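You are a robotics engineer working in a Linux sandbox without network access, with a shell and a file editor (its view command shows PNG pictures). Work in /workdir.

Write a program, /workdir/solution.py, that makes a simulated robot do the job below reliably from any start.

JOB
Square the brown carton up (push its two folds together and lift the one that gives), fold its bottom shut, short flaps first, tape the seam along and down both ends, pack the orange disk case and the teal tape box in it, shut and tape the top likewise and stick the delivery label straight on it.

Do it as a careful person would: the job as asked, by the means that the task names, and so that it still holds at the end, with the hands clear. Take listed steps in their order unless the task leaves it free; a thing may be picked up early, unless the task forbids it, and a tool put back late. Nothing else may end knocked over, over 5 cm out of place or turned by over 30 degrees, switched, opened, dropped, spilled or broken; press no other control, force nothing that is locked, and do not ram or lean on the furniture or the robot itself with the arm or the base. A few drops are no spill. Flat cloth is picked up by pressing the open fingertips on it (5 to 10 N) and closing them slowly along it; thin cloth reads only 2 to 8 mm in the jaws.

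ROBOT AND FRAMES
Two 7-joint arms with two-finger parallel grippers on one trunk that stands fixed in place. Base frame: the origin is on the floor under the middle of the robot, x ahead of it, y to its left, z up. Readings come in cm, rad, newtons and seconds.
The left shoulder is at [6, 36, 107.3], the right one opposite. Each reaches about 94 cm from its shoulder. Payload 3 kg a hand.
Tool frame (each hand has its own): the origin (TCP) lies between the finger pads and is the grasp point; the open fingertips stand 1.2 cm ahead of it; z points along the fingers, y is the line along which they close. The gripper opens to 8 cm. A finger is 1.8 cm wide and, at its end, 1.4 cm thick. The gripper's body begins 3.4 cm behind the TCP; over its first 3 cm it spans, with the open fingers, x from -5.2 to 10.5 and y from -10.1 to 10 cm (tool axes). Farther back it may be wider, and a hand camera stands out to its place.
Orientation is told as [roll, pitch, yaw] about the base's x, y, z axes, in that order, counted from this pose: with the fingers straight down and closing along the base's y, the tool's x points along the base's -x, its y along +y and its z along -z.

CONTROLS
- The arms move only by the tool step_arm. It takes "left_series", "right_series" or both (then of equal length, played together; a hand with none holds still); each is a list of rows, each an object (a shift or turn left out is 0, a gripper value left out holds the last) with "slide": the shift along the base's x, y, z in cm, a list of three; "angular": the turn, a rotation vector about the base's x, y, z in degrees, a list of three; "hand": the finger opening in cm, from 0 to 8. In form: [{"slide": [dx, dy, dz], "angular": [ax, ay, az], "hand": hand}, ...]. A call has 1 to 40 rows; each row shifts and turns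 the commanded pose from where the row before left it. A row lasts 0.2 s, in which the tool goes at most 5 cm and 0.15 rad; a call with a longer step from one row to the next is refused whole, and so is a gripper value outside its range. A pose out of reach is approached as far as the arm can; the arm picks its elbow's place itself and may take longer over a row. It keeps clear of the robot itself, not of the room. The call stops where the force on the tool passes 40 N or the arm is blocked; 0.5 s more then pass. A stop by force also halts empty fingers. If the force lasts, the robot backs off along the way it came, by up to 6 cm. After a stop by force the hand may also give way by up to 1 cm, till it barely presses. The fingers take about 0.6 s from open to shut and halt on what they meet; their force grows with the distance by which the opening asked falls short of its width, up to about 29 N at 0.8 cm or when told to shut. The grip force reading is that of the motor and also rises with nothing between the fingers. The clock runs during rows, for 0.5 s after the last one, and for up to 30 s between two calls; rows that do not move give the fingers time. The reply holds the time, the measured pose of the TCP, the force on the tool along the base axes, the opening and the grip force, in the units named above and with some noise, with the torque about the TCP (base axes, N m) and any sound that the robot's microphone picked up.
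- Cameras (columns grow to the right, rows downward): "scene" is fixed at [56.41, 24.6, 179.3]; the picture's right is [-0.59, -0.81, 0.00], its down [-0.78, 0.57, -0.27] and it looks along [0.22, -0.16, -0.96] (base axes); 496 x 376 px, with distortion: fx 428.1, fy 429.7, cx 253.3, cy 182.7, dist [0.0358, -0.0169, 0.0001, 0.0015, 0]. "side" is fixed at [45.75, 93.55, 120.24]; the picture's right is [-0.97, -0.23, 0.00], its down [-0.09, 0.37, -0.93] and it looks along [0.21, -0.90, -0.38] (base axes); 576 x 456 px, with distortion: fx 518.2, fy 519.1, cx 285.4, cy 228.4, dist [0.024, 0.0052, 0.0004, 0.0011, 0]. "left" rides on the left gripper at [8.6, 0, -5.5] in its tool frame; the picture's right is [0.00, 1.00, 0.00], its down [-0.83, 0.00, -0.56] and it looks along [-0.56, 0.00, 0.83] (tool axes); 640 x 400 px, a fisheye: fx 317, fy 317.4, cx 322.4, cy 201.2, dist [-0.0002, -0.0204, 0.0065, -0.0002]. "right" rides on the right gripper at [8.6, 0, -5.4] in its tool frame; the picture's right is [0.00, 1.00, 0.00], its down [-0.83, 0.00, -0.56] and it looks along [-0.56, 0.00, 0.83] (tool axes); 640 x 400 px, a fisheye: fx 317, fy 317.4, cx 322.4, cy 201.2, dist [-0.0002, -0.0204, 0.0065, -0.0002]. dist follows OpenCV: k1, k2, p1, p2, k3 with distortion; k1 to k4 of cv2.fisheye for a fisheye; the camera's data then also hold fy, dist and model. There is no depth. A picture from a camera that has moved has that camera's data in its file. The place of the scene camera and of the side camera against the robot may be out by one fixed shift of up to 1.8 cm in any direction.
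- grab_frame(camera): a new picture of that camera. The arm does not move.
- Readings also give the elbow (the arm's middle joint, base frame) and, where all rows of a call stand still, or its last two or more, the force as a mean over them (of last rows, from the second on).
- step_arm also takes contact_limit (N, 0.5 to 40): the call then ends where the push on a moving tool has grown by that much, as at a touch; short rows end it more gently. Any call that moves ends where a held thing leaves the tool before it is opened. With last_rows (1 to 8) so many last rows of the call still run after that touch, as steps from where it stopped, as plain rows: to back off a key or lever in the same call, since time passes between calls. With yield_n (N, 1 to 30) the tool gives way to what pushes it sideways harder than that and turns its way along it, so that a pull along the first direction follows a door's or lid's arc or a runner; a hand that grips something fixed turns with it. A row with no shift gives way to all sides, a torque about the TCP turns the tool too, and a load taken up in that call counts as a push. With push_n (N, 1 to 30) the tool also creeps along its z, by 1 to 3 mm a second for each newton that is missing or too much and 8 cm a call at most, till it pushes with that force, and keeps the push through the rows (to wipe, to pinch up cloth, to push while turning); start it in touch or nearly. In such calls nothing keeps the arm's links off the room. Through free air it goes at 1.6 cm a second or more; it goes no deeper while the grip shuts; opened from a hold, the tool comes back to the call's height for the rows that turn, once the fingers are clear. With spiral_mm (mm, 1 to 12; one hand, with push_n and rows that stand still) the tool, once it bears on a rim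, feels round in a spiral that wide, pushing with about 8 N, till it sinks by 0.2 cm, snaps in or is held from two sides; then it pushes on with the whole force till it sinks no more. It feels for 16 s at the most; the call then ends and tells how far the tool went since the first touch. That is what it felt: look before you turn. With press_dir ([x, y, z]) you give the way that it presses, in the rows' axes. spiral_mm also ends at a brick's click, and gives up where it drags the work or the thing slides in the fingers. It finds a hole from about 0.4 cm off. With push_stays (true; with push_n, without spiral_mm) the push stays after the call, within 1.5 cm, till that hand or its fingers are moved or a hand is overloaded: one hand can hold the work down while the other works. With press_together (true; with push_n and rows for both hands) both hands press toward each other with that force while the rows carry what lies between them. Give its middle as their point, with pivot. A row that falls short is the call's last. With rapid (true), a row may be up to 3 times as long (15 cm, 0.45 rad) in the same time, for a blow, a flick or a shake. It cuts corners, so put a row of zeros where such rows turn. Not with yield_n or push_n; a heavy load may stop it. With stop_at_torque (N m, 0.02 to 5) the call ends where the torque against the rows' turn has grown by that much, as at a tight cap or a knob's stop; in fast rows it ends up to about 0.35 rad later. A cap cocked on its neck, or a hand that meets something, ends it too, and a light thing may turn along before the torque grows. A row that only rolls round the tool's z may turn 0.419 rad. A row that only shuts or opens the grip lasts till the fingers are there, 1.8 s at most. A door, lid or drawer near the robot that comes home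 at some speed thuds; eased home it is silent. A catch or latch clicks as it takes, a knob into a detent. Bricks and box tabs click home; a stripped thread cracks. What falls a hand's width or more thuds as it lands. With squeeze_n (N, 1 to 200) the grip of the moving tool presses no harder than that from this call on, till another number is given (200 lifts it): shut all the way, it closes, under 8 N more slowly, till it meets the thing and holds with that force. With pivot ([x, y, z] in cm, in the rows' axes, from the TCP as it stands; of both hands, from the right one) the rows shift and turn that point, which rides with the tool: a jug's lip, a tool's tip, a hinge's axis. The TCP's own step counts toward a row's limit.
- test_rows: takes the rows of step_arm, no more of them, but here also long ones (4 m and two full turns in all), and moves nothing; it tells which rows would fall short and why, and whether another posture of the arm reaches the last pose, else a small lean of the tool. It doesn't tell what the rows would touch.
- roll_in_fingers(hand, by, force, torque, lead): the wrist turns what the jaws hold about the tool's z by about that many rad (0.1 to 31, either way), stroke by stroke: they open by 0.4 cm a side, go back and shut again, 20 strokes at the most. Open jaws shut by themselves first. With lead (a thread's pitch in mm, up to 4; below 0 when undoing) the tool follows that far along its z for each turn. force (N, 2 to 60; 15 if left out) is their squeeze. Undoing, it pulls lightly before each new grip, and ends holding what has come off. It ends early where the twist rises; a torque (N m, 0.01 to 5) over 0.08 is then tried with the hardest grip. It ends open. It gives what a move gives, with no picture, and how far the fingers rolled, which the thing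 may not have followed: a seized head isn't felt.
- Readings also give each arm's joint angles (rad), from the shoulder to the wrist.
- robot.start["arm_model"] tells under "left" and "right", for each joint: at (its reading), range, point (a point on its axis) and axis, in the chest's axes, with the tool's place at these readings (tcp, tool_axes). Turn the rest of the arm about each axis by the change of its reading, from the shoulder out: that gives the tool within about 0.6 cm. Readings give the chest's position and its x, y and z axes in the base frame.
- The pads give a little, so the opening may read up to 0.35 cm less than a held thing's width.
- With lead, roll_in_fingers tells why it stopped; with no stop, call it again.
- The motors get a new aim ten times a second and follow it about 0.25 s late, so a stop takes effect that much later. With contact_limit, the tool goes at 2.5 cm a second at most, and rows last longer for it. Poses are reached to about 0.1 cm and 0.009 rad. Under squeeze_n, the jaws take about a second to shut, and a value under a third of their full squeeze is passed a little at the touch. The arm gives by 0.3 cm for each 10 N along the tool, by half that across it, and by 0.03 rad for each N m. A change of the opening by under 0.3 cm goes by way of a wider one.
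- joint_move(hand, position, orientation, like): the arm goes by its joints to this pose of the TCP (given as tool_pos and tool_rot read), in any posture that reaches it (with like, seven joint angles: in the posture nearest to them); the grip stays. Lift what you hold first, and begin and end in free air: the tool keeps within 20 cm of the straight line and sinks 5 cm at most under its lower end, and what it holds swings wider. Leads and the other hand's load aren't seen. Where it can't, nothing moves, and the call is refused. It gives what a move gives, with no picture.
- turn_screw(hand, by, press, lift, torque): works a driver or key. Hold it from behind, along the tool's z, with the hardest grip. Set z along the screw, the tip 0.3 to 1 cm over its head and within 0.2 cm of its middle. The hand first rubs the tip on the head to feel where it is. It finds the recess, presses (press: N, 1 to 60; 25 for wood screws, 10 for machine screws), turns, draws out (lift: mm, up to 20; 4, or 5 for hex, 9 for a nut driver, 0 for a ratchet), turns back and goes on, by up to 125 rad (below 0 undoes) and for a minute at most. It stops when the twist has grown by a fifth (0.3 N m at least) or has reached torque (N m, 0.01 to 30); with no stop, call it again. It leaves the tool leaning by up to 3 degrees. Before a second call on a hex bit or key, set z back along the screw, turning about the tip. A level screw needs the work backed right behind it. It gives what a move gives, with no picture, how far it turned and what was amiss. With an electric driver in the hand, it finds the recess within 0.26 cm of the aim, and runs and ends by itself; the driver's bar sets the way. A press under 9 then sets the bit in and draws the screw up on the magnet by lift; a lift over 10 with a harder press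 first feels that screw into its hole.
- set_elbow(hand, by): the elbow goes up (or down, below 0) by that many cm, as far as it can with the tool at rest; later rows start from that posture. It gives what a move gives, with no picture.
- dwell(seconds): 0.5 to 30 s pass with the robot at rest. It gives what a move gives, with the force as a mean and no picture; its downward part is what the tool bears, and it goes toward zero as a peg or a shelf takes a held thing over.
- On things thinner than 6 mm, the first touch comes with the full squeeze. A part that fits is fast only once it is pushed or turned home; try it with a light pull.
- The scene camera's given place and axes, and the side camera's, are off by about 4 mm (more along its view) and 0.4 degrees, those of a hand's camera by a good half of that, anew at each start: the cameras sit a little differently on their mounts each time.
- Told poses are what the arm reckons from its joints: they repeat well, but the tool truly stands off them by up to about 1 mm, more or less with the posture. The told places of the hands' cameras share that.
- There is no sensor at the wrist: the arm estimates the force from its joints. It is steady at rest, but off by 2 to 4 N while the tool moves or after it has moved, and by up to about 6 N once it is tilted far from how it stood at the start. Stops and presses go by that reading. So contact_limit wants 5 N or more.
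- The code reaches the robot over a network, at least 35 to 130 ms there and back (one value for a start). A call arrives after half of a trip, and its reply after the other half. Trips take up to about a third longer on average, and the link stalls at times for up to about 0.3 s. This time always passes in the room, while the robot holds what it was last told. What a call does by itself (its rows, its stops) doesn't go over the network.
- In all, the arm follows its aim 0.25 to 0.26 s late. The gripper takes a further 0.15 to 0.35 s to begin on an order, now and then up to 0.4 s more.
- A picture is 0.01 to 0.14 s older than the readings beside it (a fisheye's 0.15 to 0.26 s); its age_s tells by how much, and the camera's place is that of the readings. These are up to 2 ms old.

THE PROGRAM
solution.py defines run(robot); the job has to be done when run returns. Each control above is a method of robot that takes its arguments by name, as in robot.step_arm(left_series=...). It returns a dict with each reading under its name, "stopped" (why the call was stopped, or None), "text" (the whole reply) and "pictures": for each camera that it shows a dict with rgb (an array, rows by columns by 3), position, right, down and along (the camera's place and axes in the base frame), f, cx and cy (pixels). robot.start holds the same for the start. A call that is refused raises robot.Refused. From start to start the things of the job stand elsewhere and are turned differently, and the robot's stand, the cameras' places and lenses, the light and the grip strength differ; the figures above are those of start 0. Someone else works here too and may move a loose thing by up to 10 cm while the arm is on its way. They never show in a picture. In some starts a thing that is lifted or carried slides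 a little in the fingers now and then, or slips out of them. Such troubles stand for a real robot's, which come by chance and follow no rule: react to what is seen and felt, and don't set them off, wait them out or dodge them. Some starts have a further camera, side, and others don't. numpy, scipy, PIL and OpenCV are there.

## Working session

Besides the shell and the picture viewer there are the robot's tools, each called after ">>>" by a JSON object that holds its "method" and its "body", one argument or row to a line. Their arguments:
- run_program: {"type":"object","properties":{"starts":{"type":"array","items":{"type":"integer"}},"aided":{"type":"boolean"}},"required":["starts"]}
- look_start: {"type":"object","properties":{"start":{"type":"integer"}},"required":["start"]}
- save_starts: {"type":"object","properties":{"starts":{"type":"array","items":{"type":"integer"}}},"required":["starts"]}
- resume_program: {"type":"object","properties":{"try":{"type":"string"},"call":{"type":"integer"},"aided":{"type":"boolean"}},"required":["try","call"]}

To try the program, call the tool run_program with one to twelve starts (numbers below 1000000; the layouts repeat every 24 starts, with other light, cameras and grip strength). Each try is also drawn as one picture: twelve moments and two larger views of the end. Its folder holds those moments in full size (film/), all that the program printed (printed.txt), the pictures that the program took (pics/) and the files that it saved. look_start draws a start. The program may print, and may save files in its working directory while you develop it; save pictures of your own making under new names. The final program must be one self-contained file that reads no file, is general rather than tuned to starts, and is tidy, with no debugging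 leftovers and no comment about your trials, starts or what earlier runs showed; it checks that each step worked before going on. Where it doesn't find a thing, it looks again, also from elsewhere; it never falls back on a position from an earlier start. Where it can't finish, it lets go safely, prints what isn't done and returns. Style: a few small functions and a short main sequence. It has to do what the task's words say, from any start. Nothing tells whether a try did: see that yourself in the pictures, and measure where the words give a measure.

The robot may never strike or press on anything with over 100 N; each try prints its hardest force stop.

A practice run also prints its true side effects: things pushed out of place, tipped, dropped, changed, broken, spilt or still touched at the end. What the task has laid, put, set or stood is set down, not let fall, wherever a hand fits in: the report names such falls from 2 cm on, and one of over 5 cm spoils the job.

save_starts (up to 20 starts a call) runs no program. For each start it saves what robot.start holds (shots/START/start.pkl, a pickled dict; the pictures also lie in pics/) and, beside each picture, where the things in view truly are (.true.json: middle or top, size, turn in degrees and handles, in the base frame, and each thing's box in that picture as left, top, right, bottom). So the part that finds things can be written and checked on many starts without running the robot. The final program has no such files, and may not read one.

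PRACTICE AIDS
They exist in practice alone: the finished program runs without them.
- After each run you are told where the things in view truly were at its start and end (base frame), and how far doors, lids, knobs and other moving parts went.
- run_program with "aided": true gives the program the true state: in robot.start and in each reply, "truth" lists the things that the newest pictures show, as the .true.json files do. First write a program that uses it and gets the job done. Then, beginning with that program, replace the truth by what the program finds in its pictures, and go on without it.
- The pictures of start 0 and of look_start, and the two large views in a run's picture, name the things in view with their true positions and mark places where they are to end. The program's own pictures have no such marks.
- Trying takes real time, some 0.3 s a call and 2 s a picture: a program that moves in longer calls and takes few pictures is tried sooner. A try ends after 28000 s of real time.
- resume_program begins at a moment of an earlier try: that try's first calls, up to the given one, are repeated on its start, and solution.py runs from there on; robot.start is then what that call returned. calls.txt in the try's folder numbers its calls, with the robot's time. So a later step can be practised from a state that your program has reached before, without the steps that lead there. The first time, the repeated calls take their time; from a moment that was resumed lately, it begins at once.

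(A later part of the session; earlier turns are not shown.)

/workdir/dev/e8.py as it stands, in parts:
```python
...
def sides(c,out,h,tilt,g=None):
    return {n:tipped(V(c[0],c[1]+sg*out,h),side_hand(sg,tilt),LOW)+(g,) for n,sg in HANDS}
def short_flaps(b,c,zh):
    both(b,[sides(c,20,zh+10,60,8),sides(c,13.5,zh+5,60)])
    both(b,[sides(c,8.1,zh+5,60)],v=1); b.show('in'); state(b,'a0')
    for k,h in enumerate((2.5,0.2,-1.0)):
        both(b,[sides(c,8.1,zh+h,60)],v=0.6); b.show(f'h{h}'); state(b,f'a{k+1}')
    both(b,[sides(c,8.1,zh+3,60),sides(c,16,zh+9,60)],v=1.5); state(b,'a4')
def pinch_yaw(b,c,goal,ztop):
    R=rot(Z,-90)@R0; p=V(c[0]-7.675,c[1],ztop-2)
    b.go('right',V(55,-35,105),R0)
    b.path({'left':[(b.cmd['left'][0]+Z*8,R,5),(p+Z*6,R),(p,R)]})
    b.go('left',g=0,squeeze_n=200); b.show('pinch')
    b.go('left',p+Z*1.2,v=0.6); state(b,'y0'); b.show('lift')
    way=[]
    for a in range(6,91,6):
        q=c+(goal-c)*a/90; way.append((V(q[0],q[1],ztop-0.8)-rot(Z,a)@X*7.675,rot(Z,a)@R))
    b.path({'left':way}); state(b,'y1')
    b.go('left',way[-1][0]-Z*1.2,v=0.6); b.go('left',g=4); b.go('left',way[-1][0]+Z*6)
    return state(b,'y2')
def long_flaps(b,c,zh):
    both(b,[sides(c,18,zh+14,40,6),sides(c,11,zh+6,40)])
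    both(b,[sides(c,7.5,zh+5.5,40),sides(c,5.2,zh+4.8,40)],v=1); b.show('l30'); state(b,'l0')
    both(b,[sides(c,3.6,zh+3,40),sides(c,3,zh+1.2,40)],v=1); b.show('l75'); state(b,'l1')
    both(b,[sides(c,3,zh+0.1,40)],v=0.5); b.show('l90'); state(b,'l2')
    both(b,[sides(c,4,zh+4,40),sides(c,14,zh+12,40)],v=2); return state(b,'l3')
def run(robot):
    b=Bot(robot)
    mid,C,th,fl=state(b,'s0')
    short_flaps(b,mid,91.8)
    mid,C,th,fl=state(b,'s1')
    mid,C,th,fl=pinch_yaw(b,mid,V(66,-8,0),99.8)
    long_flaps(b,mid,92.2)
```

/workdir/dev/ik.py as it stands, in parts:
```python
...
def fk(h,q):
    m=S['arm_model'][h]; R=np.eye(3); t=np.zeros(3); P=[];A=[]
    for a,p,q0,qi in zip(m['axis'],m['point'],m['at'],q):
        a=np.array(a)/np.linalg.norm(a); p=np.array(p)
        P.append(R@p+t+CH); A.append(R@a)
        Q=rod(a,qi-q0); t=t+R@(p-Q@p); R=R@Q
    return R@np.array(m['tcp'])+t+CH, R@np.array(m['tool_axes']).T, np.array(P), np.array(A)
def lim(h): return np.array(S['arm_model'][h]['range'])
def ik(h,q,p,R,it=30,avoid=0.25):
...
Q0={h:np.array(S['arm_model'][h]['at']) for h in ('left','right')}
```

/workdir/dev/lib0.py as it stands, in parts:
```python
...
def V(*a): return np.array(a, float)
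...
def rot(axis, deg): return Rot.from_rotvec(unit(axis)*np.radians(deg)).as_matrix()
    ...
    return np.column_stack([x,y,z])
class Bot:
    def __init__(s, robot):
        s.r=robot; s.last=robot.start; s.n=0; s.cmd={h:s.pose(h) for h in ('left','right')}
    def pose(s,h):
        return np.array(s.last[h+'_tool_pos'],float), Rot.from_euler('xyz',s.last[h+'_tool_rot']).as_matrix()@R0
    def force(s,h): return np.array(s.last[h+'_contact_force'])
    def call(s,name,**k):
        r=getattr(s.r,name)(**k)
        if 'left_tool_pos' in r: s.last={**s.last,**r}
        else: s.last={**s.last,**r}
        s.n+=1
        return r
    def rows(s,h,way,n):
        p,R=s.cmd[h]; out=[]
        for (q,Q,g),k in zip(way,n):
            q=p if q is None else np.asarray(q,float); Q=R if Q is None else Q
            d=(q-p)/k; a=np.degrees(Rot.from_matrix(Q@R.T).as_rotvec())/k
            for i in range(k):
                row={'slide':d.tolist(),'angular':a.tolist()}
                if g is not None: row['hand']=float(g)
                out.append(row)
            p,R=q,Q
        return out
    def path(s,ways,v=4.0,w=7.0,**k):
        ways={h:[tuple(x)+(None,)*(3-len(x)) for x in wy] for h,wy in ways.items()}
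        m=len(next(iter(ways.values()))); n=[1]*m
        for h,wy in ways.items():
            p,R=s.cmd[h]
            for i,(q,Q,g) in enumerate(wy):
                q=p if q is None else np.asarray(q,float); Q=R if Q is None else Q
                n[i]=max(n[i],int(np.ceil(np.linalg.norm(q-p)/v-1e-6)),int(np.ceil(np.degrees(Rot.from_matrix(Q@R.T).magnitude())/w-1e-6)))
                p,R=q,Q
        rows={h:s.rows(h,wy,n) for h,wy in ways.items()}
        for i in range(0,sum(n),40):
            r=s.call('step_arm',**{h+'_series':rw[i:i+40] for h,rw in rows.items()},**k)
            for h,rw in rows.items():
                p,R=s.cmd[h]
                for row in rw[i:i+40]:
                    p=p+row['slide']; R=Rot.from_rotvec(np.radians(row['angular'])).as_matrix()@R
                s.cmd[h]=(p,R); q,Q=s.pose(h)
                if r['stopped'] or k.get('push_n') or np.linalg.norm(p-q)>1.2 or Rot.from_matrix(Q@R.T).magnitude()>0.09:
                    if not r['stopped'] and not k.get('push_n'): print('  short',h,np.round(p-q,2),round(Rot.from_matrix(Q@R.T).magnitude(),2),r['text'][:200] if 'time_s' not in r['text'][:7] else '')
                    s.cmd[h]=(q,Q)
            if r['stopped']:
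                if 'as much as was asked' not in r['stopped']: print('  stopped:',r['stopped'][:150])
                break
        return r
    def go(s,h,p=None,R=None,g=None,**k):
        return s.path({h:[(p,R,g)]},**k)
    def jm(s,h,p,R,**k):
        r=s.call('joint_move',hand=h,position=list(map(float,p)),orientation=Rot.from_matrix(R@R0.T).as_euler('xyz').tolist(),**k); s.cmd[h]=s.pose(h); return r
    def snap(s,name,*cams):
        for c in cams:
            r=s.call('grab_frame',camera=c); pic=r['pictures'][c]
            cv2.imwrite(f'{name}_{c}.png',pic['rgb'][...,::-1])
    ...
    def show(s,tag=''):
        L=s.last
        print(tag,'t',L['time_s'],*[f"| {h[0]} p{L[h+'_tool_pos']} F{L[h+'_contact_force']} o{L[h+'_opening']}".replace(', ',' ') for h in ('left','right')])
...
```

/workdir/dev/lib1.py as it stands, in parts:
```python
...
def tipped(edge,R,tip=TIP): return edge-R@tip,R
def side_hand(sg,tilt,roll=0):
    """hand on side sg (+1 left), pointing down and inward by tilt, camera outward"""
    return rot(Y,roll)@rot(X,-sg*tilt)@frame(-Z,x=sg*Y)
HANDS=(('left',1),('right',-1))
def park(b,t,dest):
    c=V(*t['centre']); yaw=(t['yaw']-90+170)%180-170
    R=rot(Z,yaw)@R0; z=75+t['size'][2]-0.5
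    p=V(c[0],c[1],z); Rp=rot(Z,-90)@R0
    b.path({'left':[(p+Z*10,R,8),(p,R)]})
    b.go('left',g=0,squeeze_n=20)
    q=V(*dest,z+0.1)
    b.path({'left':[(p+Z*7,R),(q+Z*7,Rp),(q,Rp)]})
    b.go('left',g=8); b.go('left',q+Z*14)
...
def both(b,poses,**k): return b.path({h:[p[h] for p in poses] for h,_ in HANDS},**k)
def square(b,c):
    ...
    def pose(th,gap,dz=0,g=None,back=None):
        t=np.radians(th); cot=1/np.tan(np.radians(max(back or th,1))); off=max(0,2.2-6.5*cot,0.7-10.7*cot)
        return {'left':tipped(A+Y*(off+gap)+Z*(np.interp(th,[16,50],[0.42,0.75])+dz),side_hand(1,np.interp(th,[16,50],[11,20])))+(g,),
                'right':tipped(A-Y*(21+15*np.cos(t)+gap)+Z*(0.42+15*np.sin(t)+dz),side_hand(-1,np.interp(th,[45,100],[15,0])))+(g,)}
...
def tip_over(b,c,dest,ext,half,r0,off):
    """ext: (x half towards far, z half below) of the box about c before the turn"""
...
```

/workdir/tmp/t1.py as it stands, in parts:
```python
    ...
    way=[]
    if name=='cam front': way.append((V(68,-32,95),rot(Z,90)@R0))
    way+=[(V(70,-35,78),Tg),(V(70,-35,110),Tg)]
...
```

```bash
cd /workdir; head -14 runs/013_start14/printed.txt
```

```text
s0 mid 65.62 -8.52 87.40 | u 0.04 -1.00 -0.00 | w 0.00 0.00 -1.00 | th 81.7 fb=1 lb=1
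  short left [-1.66 -7.31 -3.2 ] 1.99 
  short right [-1.53  7.36 -3.44] 1.91 
  short left [ -1.64 -12.6   -3.17] 1.99 
  short right [-1.53 12.76 -3.4 ] 1.9 
in t 74.3 | l p[67.26 12.77 101.35] F[-1.3 0.8 -1.2] o8.01 | r p[67.15 -29.97 101.58] F[0.3 0.0 -0.2] o8.01
a0 mid 65.62 -8.52 87.40 | u 0.04 -1.00 -0.00 | w 0.00 0.00 -1.00 | th 81.7 fb=1 lb=1
  short left [ -1.61 -12.64  -5.62] 1.99 
  short right [-1.57 12.66 -5.9 ] 1.9 
h2.5 t 75.3 | l p[67.23 12.81 101.3] F[-1.8 -0.1 -0.4] o8.01 | r p[67.19 -29.87 101.58] F[-0.8 0.3 -0.7] o8.01
a1 mid 65.62 -8.52 87.40 | u 0.04 -1.00 -0.00 | w 0.00 0.00 -1.00 | th 81.7 fb=1 lb=1
  short left [ -1.58 -12.64  -7.96] 1.99 
  short right [-1.55 12.66 -8.22] 1.9 
h0.2 t 76.3 | l p[67.2 12.81 101.34] F[-1.9 -0.1 -0.5] o8.01 | r p[67.17 -29.87 101.6] F[-0.6 0.4 -1.0] o8.01
```

```bash
cd /workdir; python3 - <<'EOF'
s=open('dev/lib0.py').read()
a=s.index("    def rows(s,h,way,n):"); b=s.index("    def go(s,h")
new='''    def path(s,ways,v=4.0,w=7.0,**k):
        ways={h:[tuple(x)+(None,)*(3-len(x)) for x in wy] for h,wy in ways.items()}
        poses={h:[s.cmd[h]+(None,)] for h in ways}
        for leg in zip(*ways.values()):
            n=1; ends={}
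            for h,(q,Q,g) in zip(ways,leg):
                p,R,_=poses[h][-1]; q=p if q is None else np.asarray(q,float); Q=R if Q is None else Q
                a,c=angles(h,R),angles(h,Q); ends[h]=(p,q,a,c,g)
                mids=[turned(a+(c-a)*t) for t in np.linspace(0,1,7)]
                turn=6*max(np.degrees(Rot.from_matrix(A@B.T).magnitude()) for A,B in zip(mids,mids[1:]))
                n=max(n,int(np.ceil(max(np.linalg.norm(q-p)/v,turn/w)-1e-3)))
            for h,(p,q,a,c,g) in ends.items():
                poses[h]+=[(p+(q-p)*i/n,turned(a+(c-a)*i/n),g) for i in range(1,n+1)]
        total=len(poses[h])-1
        for i in range(0,total,40):
            rows={}
            for h,ps in poses.items():
                ps=ps[i:i+41]
                rows[h+'_series']=[{'slide':(q-p).tolist(),'angular':np.degrees(Rot.from_matrix(Q@R.T).as_rotvec()).tolist(),**({} if g is None else {'hand':float(g)})} for (p,R,_),(q,Q,g) in zip(ps,ps[1:])]
            r=s.call('step_arm',**rows,**k)
            for h,ps in poses.items():
                p,R,_=ps[min(i+40,total)]
                s.cmd[h]=(p,R); q,Q=s.pose(h); e=Rot.from_matrix(Q@R.T).magnitude()
                if r['stopped'] or k.get('push_n'): s.cmd[h]=(q,Q)
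                elif np.linalg.norm(p-q)>2.0 or e>0.15:
                    print('  short',h,np.round(p-q,2),round(e,2),s.last[h+'_joint angles']); raise SystemExit
            if r['stopped']:
                if 'as much as was asked' not in r['stopped']: print('  stopped:',r['stopped'][:150])
                break
        return r
'''
s=s[:a]+new+s[b:]
s=s.replace("class Bot:",'''def angles(h,R):
    z=R[:,2]; ax=np.cross(-Z,z); n=np.linalg.norm(ax); sw=ax*np.arctan2(n,-z[2])/max(n,1e-12)
    M=Rot.from_rotvec(-sw).as_matrix()@R@R0.T; mid=np.radians(40 if h=='right' else -40)
    return V(sw[0],sw[1],(np.arctan2(M[1,0],M[0,0])-mid+np.pi)%(2*np.pi)-np.pi+mid)
def turned(a): return Rot.from_rotvec([a[0],a[1],0]).as_matrix()@Rot.from_rotvec([0,0,a[2]]).as_matrix()@R0
class Bot:''').replace("raise SystemExit","raise RuntimeError('short')")
open('dev/lib0.py','w').write(s)
EOF
cat > dev/mock.py <<'EOF'
import numpy as np, itertools
from scipy.spatial.transform import Rotation as Rot
from scipy.spatial import cKDTree
import ik
R0=np.diag([-1.,1,-1])
def box(x,y,z,st=1.2):
    ax=[np.linspace(a,b,max(2,int((b-a)/st)+2)) for a,b in (x,y,z)]
    return np.array([p for p in itertools.product(*ax) if any(abs(p[i]-l[0])<1e-9 or abs(p[i]-l[1])<1e-9 for i,l in enumerate((x,y,z)))])
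def ball(r,n=80):
    i=np.arange(n)+0.5; z=1-2*i/n; a=i*2.39996; return r*np.c_[np.sqrt(1-z*z)*np.cos(a),np.sqrt(1-z*z)*np.sin(a),z]
BODY=np.vstack([box((-2.2,2.2),(-10.1,10.1),(-7,-3.4)),box((-3.2,3.2),(-10.1,10.1),(-11.5,-7)),box((-5.2,-2.9),(-2.1,2.1),(-8.6,-4.2)),box((7.6,10.3),(-1.3,1.3),(-6.9,-4.1))]+[ball(5)+[0,0,z] for z in (-15,-19,-23)])
def hand_pts(g):
    return np.vstack([BODY]+[box((-0.9,0.9),sorted((s*g/2,s*(g/2+1.4))),(-3.4,1.2)) for s in (1,-1)])
class Mock:
    class Refused(Exception): pass
    def __init__(s,q=None,quiet=False):
        s.q={h:np.array(q[h] if q else ik.Q0[h]) for h in ('left','right')}; s.g={'left':8,'right':8}; s.t=0; s.n=0; s.quiet=quiet
        s.cmd={h:ik.fk(h,s.q[h])[:2] for h in s.q}; s.start=s.read(); s.obst={}
    def read(s):
        r={'stopped':None,'text':'','time_s':round(s.t,1)}
        for h,q in s.q.items():
            p,R,P,A=ik.fk(h,q)
            r.update({h+'_tool_pos':p.round(2).tolist(),h+'_tool_rot':Rot.from_matrix(R@R0.T).as_euler('xyz').tolist(),h+'_contact_force':[0,0,0],h+'_wrist_torque':[0,0,0],h+'_opening':s.g[h],h+'_grip_force':0,h+'_joint angles':q.round(2).tolist()})
        return r
    def pts(s,h):
        p,R,P,A=ik.fk(h,s.q[h])
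        arm=[ball(r,50)+P[3]+(P[4]-P[3])*t for t,r in ((0,6.5),(0.25,6.5),(0.5,5.5),(0.75,5),(1,6))]
        return np.vstack([p+hand_pts(s.g[h])@R.T]+arm)
    def step_arm(s,left_series=None,right_series=None,**k):
        ser={h:r for h,r in (('left',left_series),('right',right_series)) if r}; n=len(next(iter(ser.values()))); assert n<=40
        mg={h:(9,0) for h in ser}; err={h:0 for h in ser}; low={h:999 for h in ser}; dmin=999
        for i in range(n):
            for h,rows in ser.items():
                row=rows[i]; p,R=s.cmd[h]; d=np.array(row.get('slide',[0,0,0])); a=np.radians(row.get('angular',[0,0,0]))
                assert np.linalg.norm(d)<=5.001 and np.linalg.norm(a)<=0.1501,(h,i,d,a)
                s.cmd[h]=(p+d,Rot.from_rotvec(a).as_matrix()@R); s.g[h]=row.get('hand',s.g[h])
                s.q[h],ep,er,P=ik.ik(h,s.q[h],*s.cmd[h]); lo,hi=ik.lim(h).T; m=np.minimum(s.q[h]-lo,hi-s.q[h])
                mg[h]=min(mg[h],(round(m.min(),2),int(m.argmin())+1)); err[h]=max(err[h],ep+10*er)
            A={h:s.pts(h) for h in s.q}
            for h in ser: low[h]=min(low[h],A[h][A[h][:,0]>50][:,2].min() if (A[h][:,0]>50).any() else 999)
            dmin=min(dmin,cKDTree(A['left']).query(A['right'])[0].min())
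        s.t+=0.2*n+0.6; s.n+=1
        bad=dmin<2 or any(mg[h][0]<0.2 or err[h]>0.15 for h in ser)
        if bad or not s.quiet: print('!!' if bad else '  ',s.n,f'rows {n} gap {dmin:.1f}',*[f'| {h[0]} margin {mg[h][0]} j{mg[h][1]} err {err[h]:.1f} low {low[h]:.1f}' for h in ser])
        return s.read()
    def dwell(s,seconds): s.t+=seconds; return s.read()
EOF
cat dev/lib0.py dev/lib1.py dev/e8.py > solution.py
cat > tmp/t4.py <<'EOF'
import sys; sys.path.insert(0,'/workdir/dev')
exec(open('/workdir/solution.py').read()); from mock import Mock
for yb in (-8,):
    m=Mock(); b=Bot(m); Bot.show=lambda *a:None
    state=lambda *a,**k:(V(66,yb,0),np.eye(3),90,{})
    square(b,V(66,yb+7,75)); print('tip')
    tip_over(b,V(66,yb+14.5,82.85),V(66,yb,0),(12.4,7.85),10.85,-45,V(0,0,2)); print('short')
    short_flaps(b,V(66,yb,0),91.8); print('yaw')
    pinch_yaw(b,V(66,yb,0),V(66,yb,0),99.8); print('long')
    long_flaps(b,V(66,yb,0),92.2); print(m.t)
EOF
python3 tmp/t4.py
```

```text
   1 rows 17 gap 27.0 | l margin 1.0 j4 err 0.0 low 76.1 | r margin 0.74 j4 err 0.0 low 76.5
   2 rows 9 gap 28.8 | l margin 1.0 j2 err 0.0 low 75.1 | r margin 1.03 j2 err 0.0 low 75.5
   3 rows 11 gap 28.6 | l margin 1.0 j2 err 0.0 low 75.1 | r margin 1.04 j2 err 0.0 low 75.7
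   4 rows 19 gap 17.3 | l margin 0.97 j2 err 0.0 low 75.1 | r margin 1.07 j4 err 0.0 low 80.3
   5 rows 20 gap 18.0 | l margin 0.98 j2 err 0.0 low 75.1 | r margin 1.09 j2 err 0.0 low 89.6
   6 rows 4 gap 32.2 | l margin 0.99 j2 err 0.0 low 75.1 | r margin 1.21 j4 err 0.0 low 90.2
tip
   7 rows 29 gap 26.7 | l margin 0.94 j2 err 0.0 low 76.8 | r margin 0.98 j4 err 0.0 low 76.8
   8 rows 6 gap 20.9 | l margin 0.93 j2 err 0.0 low 76.8 | r margin 1.01 j2 err 0.0 low 76.8
   9 rows 16 gap 20.9 | l margin 0.42 j7 err 0.0 low 77.8 | r margin 0.56 j7 err 0.0 low 77.8
   10 rows 3 gap 20.9 | l margin 0.43 j7 err 0.0 low 79.4 | r margin 0.57 j7 err 0.0 low 79.4
   11 rows 2 gap 21.9 | l margin 0.44 j7 err 0.0 low 79.4 | r margin 0.57 j7 err 0.0 low 79.4
   12 rows 6 gap 28.3 | l margin 0.33 j7 err 0.0 low 79.4 | r margin 0.44 j7 err 0.0 low 79.4
short
   13 rows 35 gap 25.2 | l margin 0.45 j7 err 0.0 low 91.3 | r margin 0.56 j7 err 0.0 low 91.3
   14 rows 6 gap 14.4 | l margin 1.13 j2 err 0.0 low 91.3 | r margin 1.09 j4 err 0.0 low 91.3
   15 rows 5 gap 14.4 | l margin 1.08 j2 err 0.0 low 88.8 | r margin 1.09 j4 err 0.0 low 88.8
   16 rows 4 gap 14.4 | l margin 1.03 j2 err 0.0 low 86.5 | r margin 1.09 j4 err 0.0 low 86.5
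   17 rows 2 gap 14.4 | l margin 1.01 j2 err 0.0 low 85.3 | r margin 1.1 j4 err 0.0 low 85.3
   18 rows 10 gap 14.4 | l margin 1.04 j2 err 0.0 low 86.6 | r margin 1.09 j4 err 0.0 low 86.6
yaw
   19 rows 16 gap 30.6 | r margin 0.74 j4 err 0.0 low 96.0
   20 rows 16 gap 11.7 | l margin 1.13 j4 err 0.0 low 96.6
   21 rows 1 gap 11.9 | l margin 1.18 j2 err 0.0 low 96.6
   22 rows 2 gap 11.7 | l margin 1.18 j2 err 0.0 low 97.2
!! 23 rows 15 gap 1.0 | l margin 0.59 j4 err 0.0 low 97.8
   24 rows 2 gap 5.1 | l margin 0.61 j4 err 0.0 low 96.6
   25 rows 1 gap 5.3 | l margin 0.63 j4 err 0.0 low 96.6
!! 26 rows 2 gap 4.0 | l margin 0.4 j4 err 0.8 low 100.2
long
   27 rows 18 gap 4.0 | l margin 0.68 j4 err 0.0 low 96.2 | r margin 0.77 j4 err 0.0 low 96.2
   28 rows 7 gap 7.6 | l margin 1.2 j2 err 0.0 low 95.0 | r margin 1.09 j4 err 0.0 low 95.0
   29 rows 5 gap 3.2 | l margin 1.11 j2 err 0.0 low 91.4 | r margin 1.1 j4 err 0.0 low 91.4
   30 rows 3 gap 3.2 | l margin 1.09 j2 err 0.0 low 90.3 | r margin 1.11 j4 err 0.0 low 90.3
   31 rows 10 gap 3.9 | l margin 1.12 j2 err 0.0 low 91.6 | r margin 1.1 j4 err 0.0 low 91.6
78.99999999999999
```

```bash
cd /workdir; python3 - <<'EOF'
s=open('dev/e8.py').read()
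a=s.index("def pinch_yaw"); b=s.index("def long_flaps")
t=s[a:b].replace("b.go('right',V(55,-35,105),R0)","").replace("'left'","'right'").replace("rot(Z,-90)","rot(Z,90)")
open('dev/e8.py','w').write(s[:a]+t+s[b:])
s=open('dev/e8.py').read().replace("sides(c,16,zh+9,60)]","sides(c,20,zh+11,60)]")
open('dev/e8.py','w').write(s)
EOF
cat dev/lib0.py dev/lib1.py dev/e8.py > solution.py; python3 tmp/t4.py | tail -16
```

```text
   18 rows 13 gap 14.4 | l margin 1.04 j2 err 0.0 low 86.6 | r margin 1.09 j4 err 0.0 low 86.6
yaw
   19 rows 17 gap 13.9 | r margin 1.03 j4 err 0.0 low 96.6
   20 rows 1 gap 13.9 | r margin 1.03 j4 err 0.0 low 96.6
   21 rows 2 gap 13.9 | r margin 1.03 j4 err 0.0 low 97.2
   22 rows 15 gap 14.5 | r margin 0.93 j7 err 0.0 low 97.8
   23 rows 2 gap 16.7 | r margin 0.94 j7 err 0.0 low 96.6
   24 rows 1 gap 16.7 | r margin 0.94 j7 err 0.0 low 96.6
   25 rows 2 gap 16.8 | r margin 0.91 j7 err 0.0 low 100.2
long
   26 rows 18 gap 17.9 | l margin 1.11 j4 err 0.0 low 96.2 | r margin 0.97 j7 err 0.0 low 96.2
   27 rows 7 gap 7.6 | l margin 1.16 j2 err 0.0 low 95.0 | r margin 1.08 j4 err 0.0 low 95.0
   28 rows 5 gap 3.2 | l margin 1.07 j2 err 0.0 low 91.4 | r margin 1.1 j4 err 0.0 low 91.4
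   29 rows 3 gap 3.2 | l margin 1.05 j2 err 0.0 low 90.3 | r margin 1.1 j4 err 0.0 low 90.3
   30 rows 10 gap 3.9 | l margin 1.08 j2 err 0.0 low 91.6 | r margin 1.1 j4 err 0.0 low 91.6
76.0
```

>>> {"method": "resume_program", "body": {
  "try": "runs/012_start14",
  "call": 35,
  "aided": true
}}

```text
start 14: the program ran to its end; ended at 116 s after 32 calls; force stops 4, the hardest at 52 N; side effects: delivery back bottom is still touched; delivery front bottom is still touched; picture: runs/014_start14/film.png
truly, at the start (base frame, cm): brown carton middle [70.3, -3.3, 75.2], turned -100.0 degrees; orange disk case middle [57.4, 18.0, 76.7], turned -9.0 degrees; brown carton inside top [66.2, -2.5, 82.8], turned -100.0 degrees; teal tape box middle [70.2, 26.7, 76.2], turned 119.0 degrees; delivery label middle [89.5, 17.5, 82.5], turned -90.0 degrees; brown carton back bottom flap middle [59.2, -16.5, 76.1], turned to 0.0 degrees (shut 90.0, open 0.0); brown carton right bottom flap middle [59.0, -19.5, 75.4], turned to -0.0 degrees (shut 90.0, open 0.0); brown carton back wall middle [67.7, -18.0, 76.1], turned to 178.0 degrees (shut 90.0, open 0.0); brown carton right wall middle [67.1, -21.0, 75.4], turned to 2.0 degrees (shut 90.0, open 0.0); brown carton front bottom flap middle [61.8, -1.8, 75.2], turned to 0.0 degrees (shut 90.0, open 0.0); brown carton left bottom flap middle [62.7, 1.1, 75.8], turned to 0.0 degrees (shut 90.0, open 0.0); label feeder middle [92.1, 17.5, 78.7], turned -90.0 degrees; brown carton left wall middle [70.9, -0.3, 75.8], turned to 2.0 degrees (shut 90.0, open 0.0); brown carton back top flap middle [76.2, -19.6, 76.1], turned to 0.0 degrees (shut 90.0, open 0.0); brown carton right top flap middle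 [75.2, -22.5, 75.4], turned to -0.0 degrees (shut 90.0, open 0.0); brown carton left top flap middle [79.0, -1.8, 75.8], turned to 0.0 degrees (shut 90.0, open 0.0)
truly, at the end (base frame, cm): brown carton middle [67.7, -16.1, 87.4], turned -1.0 degrees; orange disk case middle [60.0, 42.0, 76.7], turned 0.0 degrees; brown carton inside top [67.8, -8.4, 91.6], turned -1.0 degrees; teal tape box middle [63.7, 30.5, 76.2], turned 79.0 degrees; delivery label middle [89.5, 17.5, 82.5], turned -90.0 degrees; brown carton front bottom flap middle [67.7, -15.7, 96.0], turned to 4.7 degrees (shut 90.0, open 0.0); brown carton back bottom flap middle [67.9, -1.0, 96.0], turned to 4.7 degrees (shut 90.0, open 0.0); brown carton back wall middle [67.9, -0.7, 87.4], turned to 90.1 degrees (shut 90.0, open 0.0); brown carton left bottom flap middle [60.3, -8.3, 93.9], turned to 57.0 degrees (shut 90.0, open 0.0); brown carton right bottom flap middle [75.3, -8.5, 93.9], turned to 56.4 degrees (shut 90.0, open 0.0); brown carton left wall middle [57.1, -8.2, 87.4], turned to 89.9 degrees (shut 90.0, open 0.0); brown carton right wall middle [78.5, -8.5, 87.4], turned to 89.9 degrees (shut 90.0, open 0.0); brown carton front top flap middle [67.7, -16.1, 78.8], turned to -0.4 degrees (shut 90.0, open 0.0); brown carton back top flap middle [67.9, -0.7, 78.8], turned to 0.4 degrees (shut 90.0, open 0.0); brown carton left top flap middle [57.1, -8.2, 79.2], turned to 0.0 degrees (shut 90.0, open 0.0); brown carton right top flap middle [78.4, -8.5, 79.2], turned to 0.5 degrees (shut 90.0, open 0.0)
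truly, parts that move: brown carton back bottom flap turns from 90 (shut) to 0 (open) degrees: 0 at the start, -0.4 to 4.7 on the way, 4.7 at the end; brown carton right bottom flap turns from 90 (shut) to 0 (open) degrees: -0 at the start, -0 to 111.8 on the way, 56.4 at the end; brown carton back wall turns from 90 (shut) to 0 (open) degrees: 178 at the start, 90.1 to 178 on the way, 90.1 at the end; brown carton right wall turns from 90 (shut) to 0 (open) degrees: 2 at the start, 2 to 89.9 on the way, 89.9 at the end; brown carton front bottom flap turns from 90 (shut) to 0 (open) degrees: 0 at the start, -2 to 4.7 on the way, 4.7 at the end; brown carton left bottom flap turns from 90 (shut) to 0 (open) degrees: 0 at the start, 0 to 112.6 on the way, 57 at the end; brown carton left wall turns from 90 (shut) to 0 (open) degrees: 2 at the start, 2 to 89.9 on the way, 89.9 at the end; brown carton back top flap turns from 90 (shut) to 0 (open) degrees: 0 at the start, -0.4 to 4.3 on the way, 0.4 at the end
-2.3 -1.5 7.3] o8.01 | r p[65.77 -17.28 93.51] F[-1.4 0.1 6.2] o8.01
a2 mid 65.40 -8.80 87.39 | u 0.04 -1.00 0.00 | w -0.00 -0.00 -1.00 | th 87.6 fb=1 ft=2 rb=88 Kt=4 lb=84
h-1.0 t 85.4 | l p[65.7 0.13 92.4] F[-2.8 0.3 6.7] o8.01 | r p[65.74 -17.29 92.32] F[-1.4 -1.2 7.3] o8.01
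a3 mid 65.40 -8.80 87.39 | u 0.04 -1.00 0.00 | w -0.00 -0.00 -1.00 | th 87.6 fb=1 ft=2 rb=112 Kt=4 lb=113
a4 mid 65.17 -8.73 87.40 | u 0.04 -1.00 0.00 | w -0.00 -0.00 -1.00 | th 87.4 fb=1 rb=56 Kt=2 lb=60
s1 mid 65.17 -8.73 87.40 | u 0.04 -1.00 0.00 | w -0.00 -0.00 -1.00 | th 87.4 fb=1 rb=56 Kt=2 lb=60
pinch t 94.8 | l p[65.7 12.11 104.09] F[-1.0 -1.2 0.4] o8.01 | r p[57.62 -8.82 97.69] F[-1.1 0.8 -0.8] o0.32
y0 mid 64.93 -9.10 88.22 | u -0.00 -1.00 0.00 | w -0.05 -0.00 -1.00 | th 86.9 fb=-2 ft=1 rb=56 Kt=1 lb=57
lift t 95.8 | l p[65.71 12.11 104.08] F[-1.4 -0.9 0.5] o8.01 | r p[57.58 -8.83 98.85] F[-1.9 0.5 -2.3] o0.32
y1 mid 66.39 -8.35 88.33 | u 1.00 -0.01 -0.00 | w -0.00 -0.04 -1.00 | th 86.7 fb=-2 ft=1 rb=56 Kt=1 lb=57
y2 mid 66.40 -8.12 87.40 | u 1.00 0.00 -0.00 | w -0.00 0.00 -1.00 | th 86.8 ft=1 rb=56 Kt=1 lb=57
  stopped: stopped in row 7 (left hand): the force on the tool passed its limit at 50 N (the readings are from after the stop); the commanded pose is now the mea
l30 t 110.6 | l p[67.17 0.52 99.27] F[-2.3 3.1 1.2] o5.98 | r p[67.22 -17.05 99.22] F[1.6 -4.5 -1.2] o5.98
l0 mid 67.36 -8.28 87.40 | u 1.00 -0.01 -0.00 | w -0.00 -0.00 -1.00 | th 89.9 fb=5 ft=1 rb=56 Kb=5 Kt=1 lb=57
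  stopped: stopped in row 4 (left hand): the force on the tool passed its limit at 52 N (the readings are from after the stop); the commanded pose is now the mea
l75 t 112.1 | l p[67.36 0.43 99.19] F[-1.8 4.3 2.5] o5.98 | r p[67.38 -17.17 99.07] F[-0.9 -4.7 0.9] o6.02
l1 mid 67.50 -8.35 87.40 | u 1.00 -0.01 -0.00 | w -0.00 0.00 -1.00 | th 89.9 fb=5 ft=2 rb=56 Kb=5 lb=57
  stopped: stopped in row 6 (left hand): the force on the tool passed its limit at 44 N (the readings are from after the stop); the commanded pose is now the mea
l90 t 114.0 | l p[67.57 0.45 98.9] F[-1.5 3.9 2.5] o5.98 | r p[67.52 -17.2 98.49] F[-0.5 -6.2 2.0] o6.02
l2 mid 67.60 -8.35 87.40 | u 1.00 -0.01 -0.00 | w -0.00 0.00 -1.00 | th 89.9 fb=5 ft=2 rb=56 Kb=5 Kt=1 lb=57
  stopped: stopped in row 3 (left hand): the force on the tool passed its limit at 47 N (the readings are from after the stop); the commanded pose is now the mea
l3 mid 67.80 -8.37 87.40 | u 1.00 -0.01 -0.00 | w -0.00 0.00 -1.00 | th 89.9 fb=5 rb=56 Kb=5 lb=57
```

```bash
cd /workdir; head -12 runs/014_start14/printed.txt
```

```text
s0 mid 65.62 -8.52 87.40 | u 0.04 -1.00 -0.00 | w 0.00 0.00 -1.00 | th 81.7 fb=1 lb=1
in t 80.8 | l p[65.78 0.44 98.03] F[-2.0 7.3 0.8] o8.01 | r p[65.76 -17.57 98.06] F[0.2 -7.5 1.2] o8.01
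a0 mid 65.03 -8.70 87.83 | u 0.03 -1.00 -0.00 | w -0.06 -0.00 -1.00 | th 86.6 fb=1 ft=1 rb=31 lb=30
h2.5 t 82.6 | l p[65.7 0.17 95.95] F[-1.5 2.0 7.8] o8.01 | r p[65.73 -17.32 95.88] F[0.7 -1.3 8.3] o8.01
a1 mid 65.44 -8.80 87.39 | u 0.04 -1.00 0.00 | w 0.00 -0.00 -1.00 | th 87.6 fb=1 ft=2 rb=49 Kt=4 lb=43
h0.2 t 84.2 | l p[65.69 0.0 93.67] F[-2.3 -1.5 7.3] o8.01 | r p[65.77 -17.28 93.51] F[-1.4 0.1 6.2] o8.01
a2 mid 65.40 -8.80 87.39 | u 0.04 -1.00 0.00 | w -0.00 -0.00 -1.00 | th 87.6 fb=1 ft=2 rb=88 Kt=4 lb=84
h-1.0 t 85.4 | l p[65.7 0.13 92.4] F[-2.8 0.3 6.7] o8.01 | r p[65.74 -17.29 92.32] F[-1.4 -1.2 7.3] o8.01
a3 mid 65.40 -8.80 87.39 | u 0.04 -1.00 0.00 | w -0.00 -0.00 -1.00 | th 87.6 fb=1 ft=2 rb=112 Kt=4 lb=113
a4 mid 65.17 -8.73 87.40 | u 0.04 -1.00 0.00 | w -0.00 -0.00 -1.00 | th 87.4 fb=1 rb=56 Kt=2 lb=60
s1 mid 65.17 -8.73 87.40 | u 0.04 -1.00 0.00 | w -0.00 -0.00 -1.00 | th 87.4 fb=1 rb=56 Kt=2 lb=60
pinch t 94.8 | l p[65.7 12.11 104.09] F[-1.0 -1.2 0.4] o8.01 | r p[57.62 -8.82 97.69] F[-1.1 0.8 -0.8] o0.32
```

```bash
cd /workdir; grep -n "" runs/014_start14/calls.txt | sed -n '52,62p' | tr '\n' ';'; python3 - <<'EOF'
s=open('dev/e8.py').read()
open('dev/lib1.py','a').write(s[:s.index('def run(')])
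EOF
cat > dev/e9.py <<'EOF'
def ends(c,d,h,g=None):
    out={}
    for n,sg in HANDS:
        R=rot(Y,-8 if sg<0 else 0)@side_hand(sg,12)
        inner=4.7*np.sign(R[0,1]*sg)
        out[n]=tipped(V(c[0]-sg*(10.675-d),c[1],h),R,V(0,inner,1.2))+(g,)
    return out
def overbend(b,c,zh):
    both(b,[ends(c,2.4,zh+12,8),ends(c,2.4,zh+3)])
    for k,(d,h,t) in enumerate([(2.4,-1.2,0),(2.4,-2.0,0),(2.2,-3.0,0),(2.2,-3.0,6),(1.9,-3.5,0)]):
        both(b,[ends(c,2.4,zh+0.5),ends(c,d,zh+h)],v=0.7)
        if t: b.call('dwell',seconds=t)
        b.show(f'deep{k}'); state(b,f'o{k}')
        both(b,[ends(c,2.4,zh+3)],v=1.5); r=state(b,f'r{k}')
    both(b,[ends(c,2.4,zh+12)])
    return r
def run(robot):
    b=Bot(robot)
    mid,C,th,fl=state(b,'s0')
    mid,C,th,fl=overbend(b,mid,91.8)
    if min(fl[k] for k in fl if k[0] in('left','right') and k[1]=='bottom')>76: long_flaps(b,mid,92.2)
EOF
cat dev/lib0.py dev/lib1.py dev/e9.py > solution.py
cat > tmp/t4.py <<'EOF'
import sys; sys.path.insert(0,'/workdir/dev')
exec(open('/workdir/solution.py').read()); from mock import Mock
for yb in (-8,):
    m=Mock(); b=Bot(m); Bot.show=lambda *a:None
    state=lambda *a,**k:(V(66,yb,0),np.eye(3),90,{})
    overbend(b,V(66.4,yb,0),91.8)
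EOF
python3 tmp/t4.py
```

```text
52:52 96.0 s grab_frame;53:53 100.0 s step_arm;54:54 100.2 s grab_frame;55:55 101.3 s step_arm;56:56 102.9 s step_arm;57:57 104.0 s step_arm;58:58 104.1 s grab_frame;59:59 108.5 s step_arm;60:60 110.6 s step_arm;61:61 110.7 s grab_frame;62:62 112.1 s step_arm;!! 1 rows 17 gap 2.0 | l margin 0.98 j4 err 0.0 low 94.6 | r margin 0.79 j4 err 0.0 low 94.5
   2 rows 7 gap 4.0 | l margin 1.08 j4 err 0.0 low 90.4 | r margin 0.92 j2 err 0.0 low 90.3
   3 rows 3 gap 4.0 | l margin 1.08 j4 err 0.0 low 91.8 | r margin 0.94 j2 err 0.0 low 91.7
   4 rows 8 gap 4.0 | l margin 1.08 j4 err 0.0 low 89.6 | r margin 0.91 j2 err 0.0 low 89.5
   5 rows 4 gap 4.0 | l margin 1.08 j4 err 0.0 low 90.9 | r margin 0.93 j2 err 0.0 low 90.8
   6 rows 10 gap 4.0 | l margin 1.07 j4 err 0.0 low 88.6 | r margin 0.89 j2 err 0.0 low 88.5
   7 rows 5 gap 4.0 | l margin 1.07 j4 err 0.0 low 89.8 | r margin 0.91 j2 err 0.0 low 89.7
   8 rows 10 gap 4.0 | l margin 1.07 j4 err 0.0 low 88.6 | r margin 0.89 j2 err 0.0 low 88.5
   9 rows 5 gap 4.0 | l margin 1.07 j4 err 0.0 low 89.8 | r margin 0.91 j2 err 0.0 low 89.7
   10 rows 10 gap 4.0 | l margin 1.06 j4 err 0.0 low 88.1 | r margin 0.87 j2 err 0.0 low 88.0
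   11 rows 5 gap 4.0 | l margin 1.07 j4 err 0.0 low 89.4 | r margin 0.9 j2 err 0.0 low 89.3
   12 rows 3 gap 4.0 | l margin 1.12 j4 err 0.0 low 97.6 | r margin 1.0 j2 err 0.0 low 97.5
```

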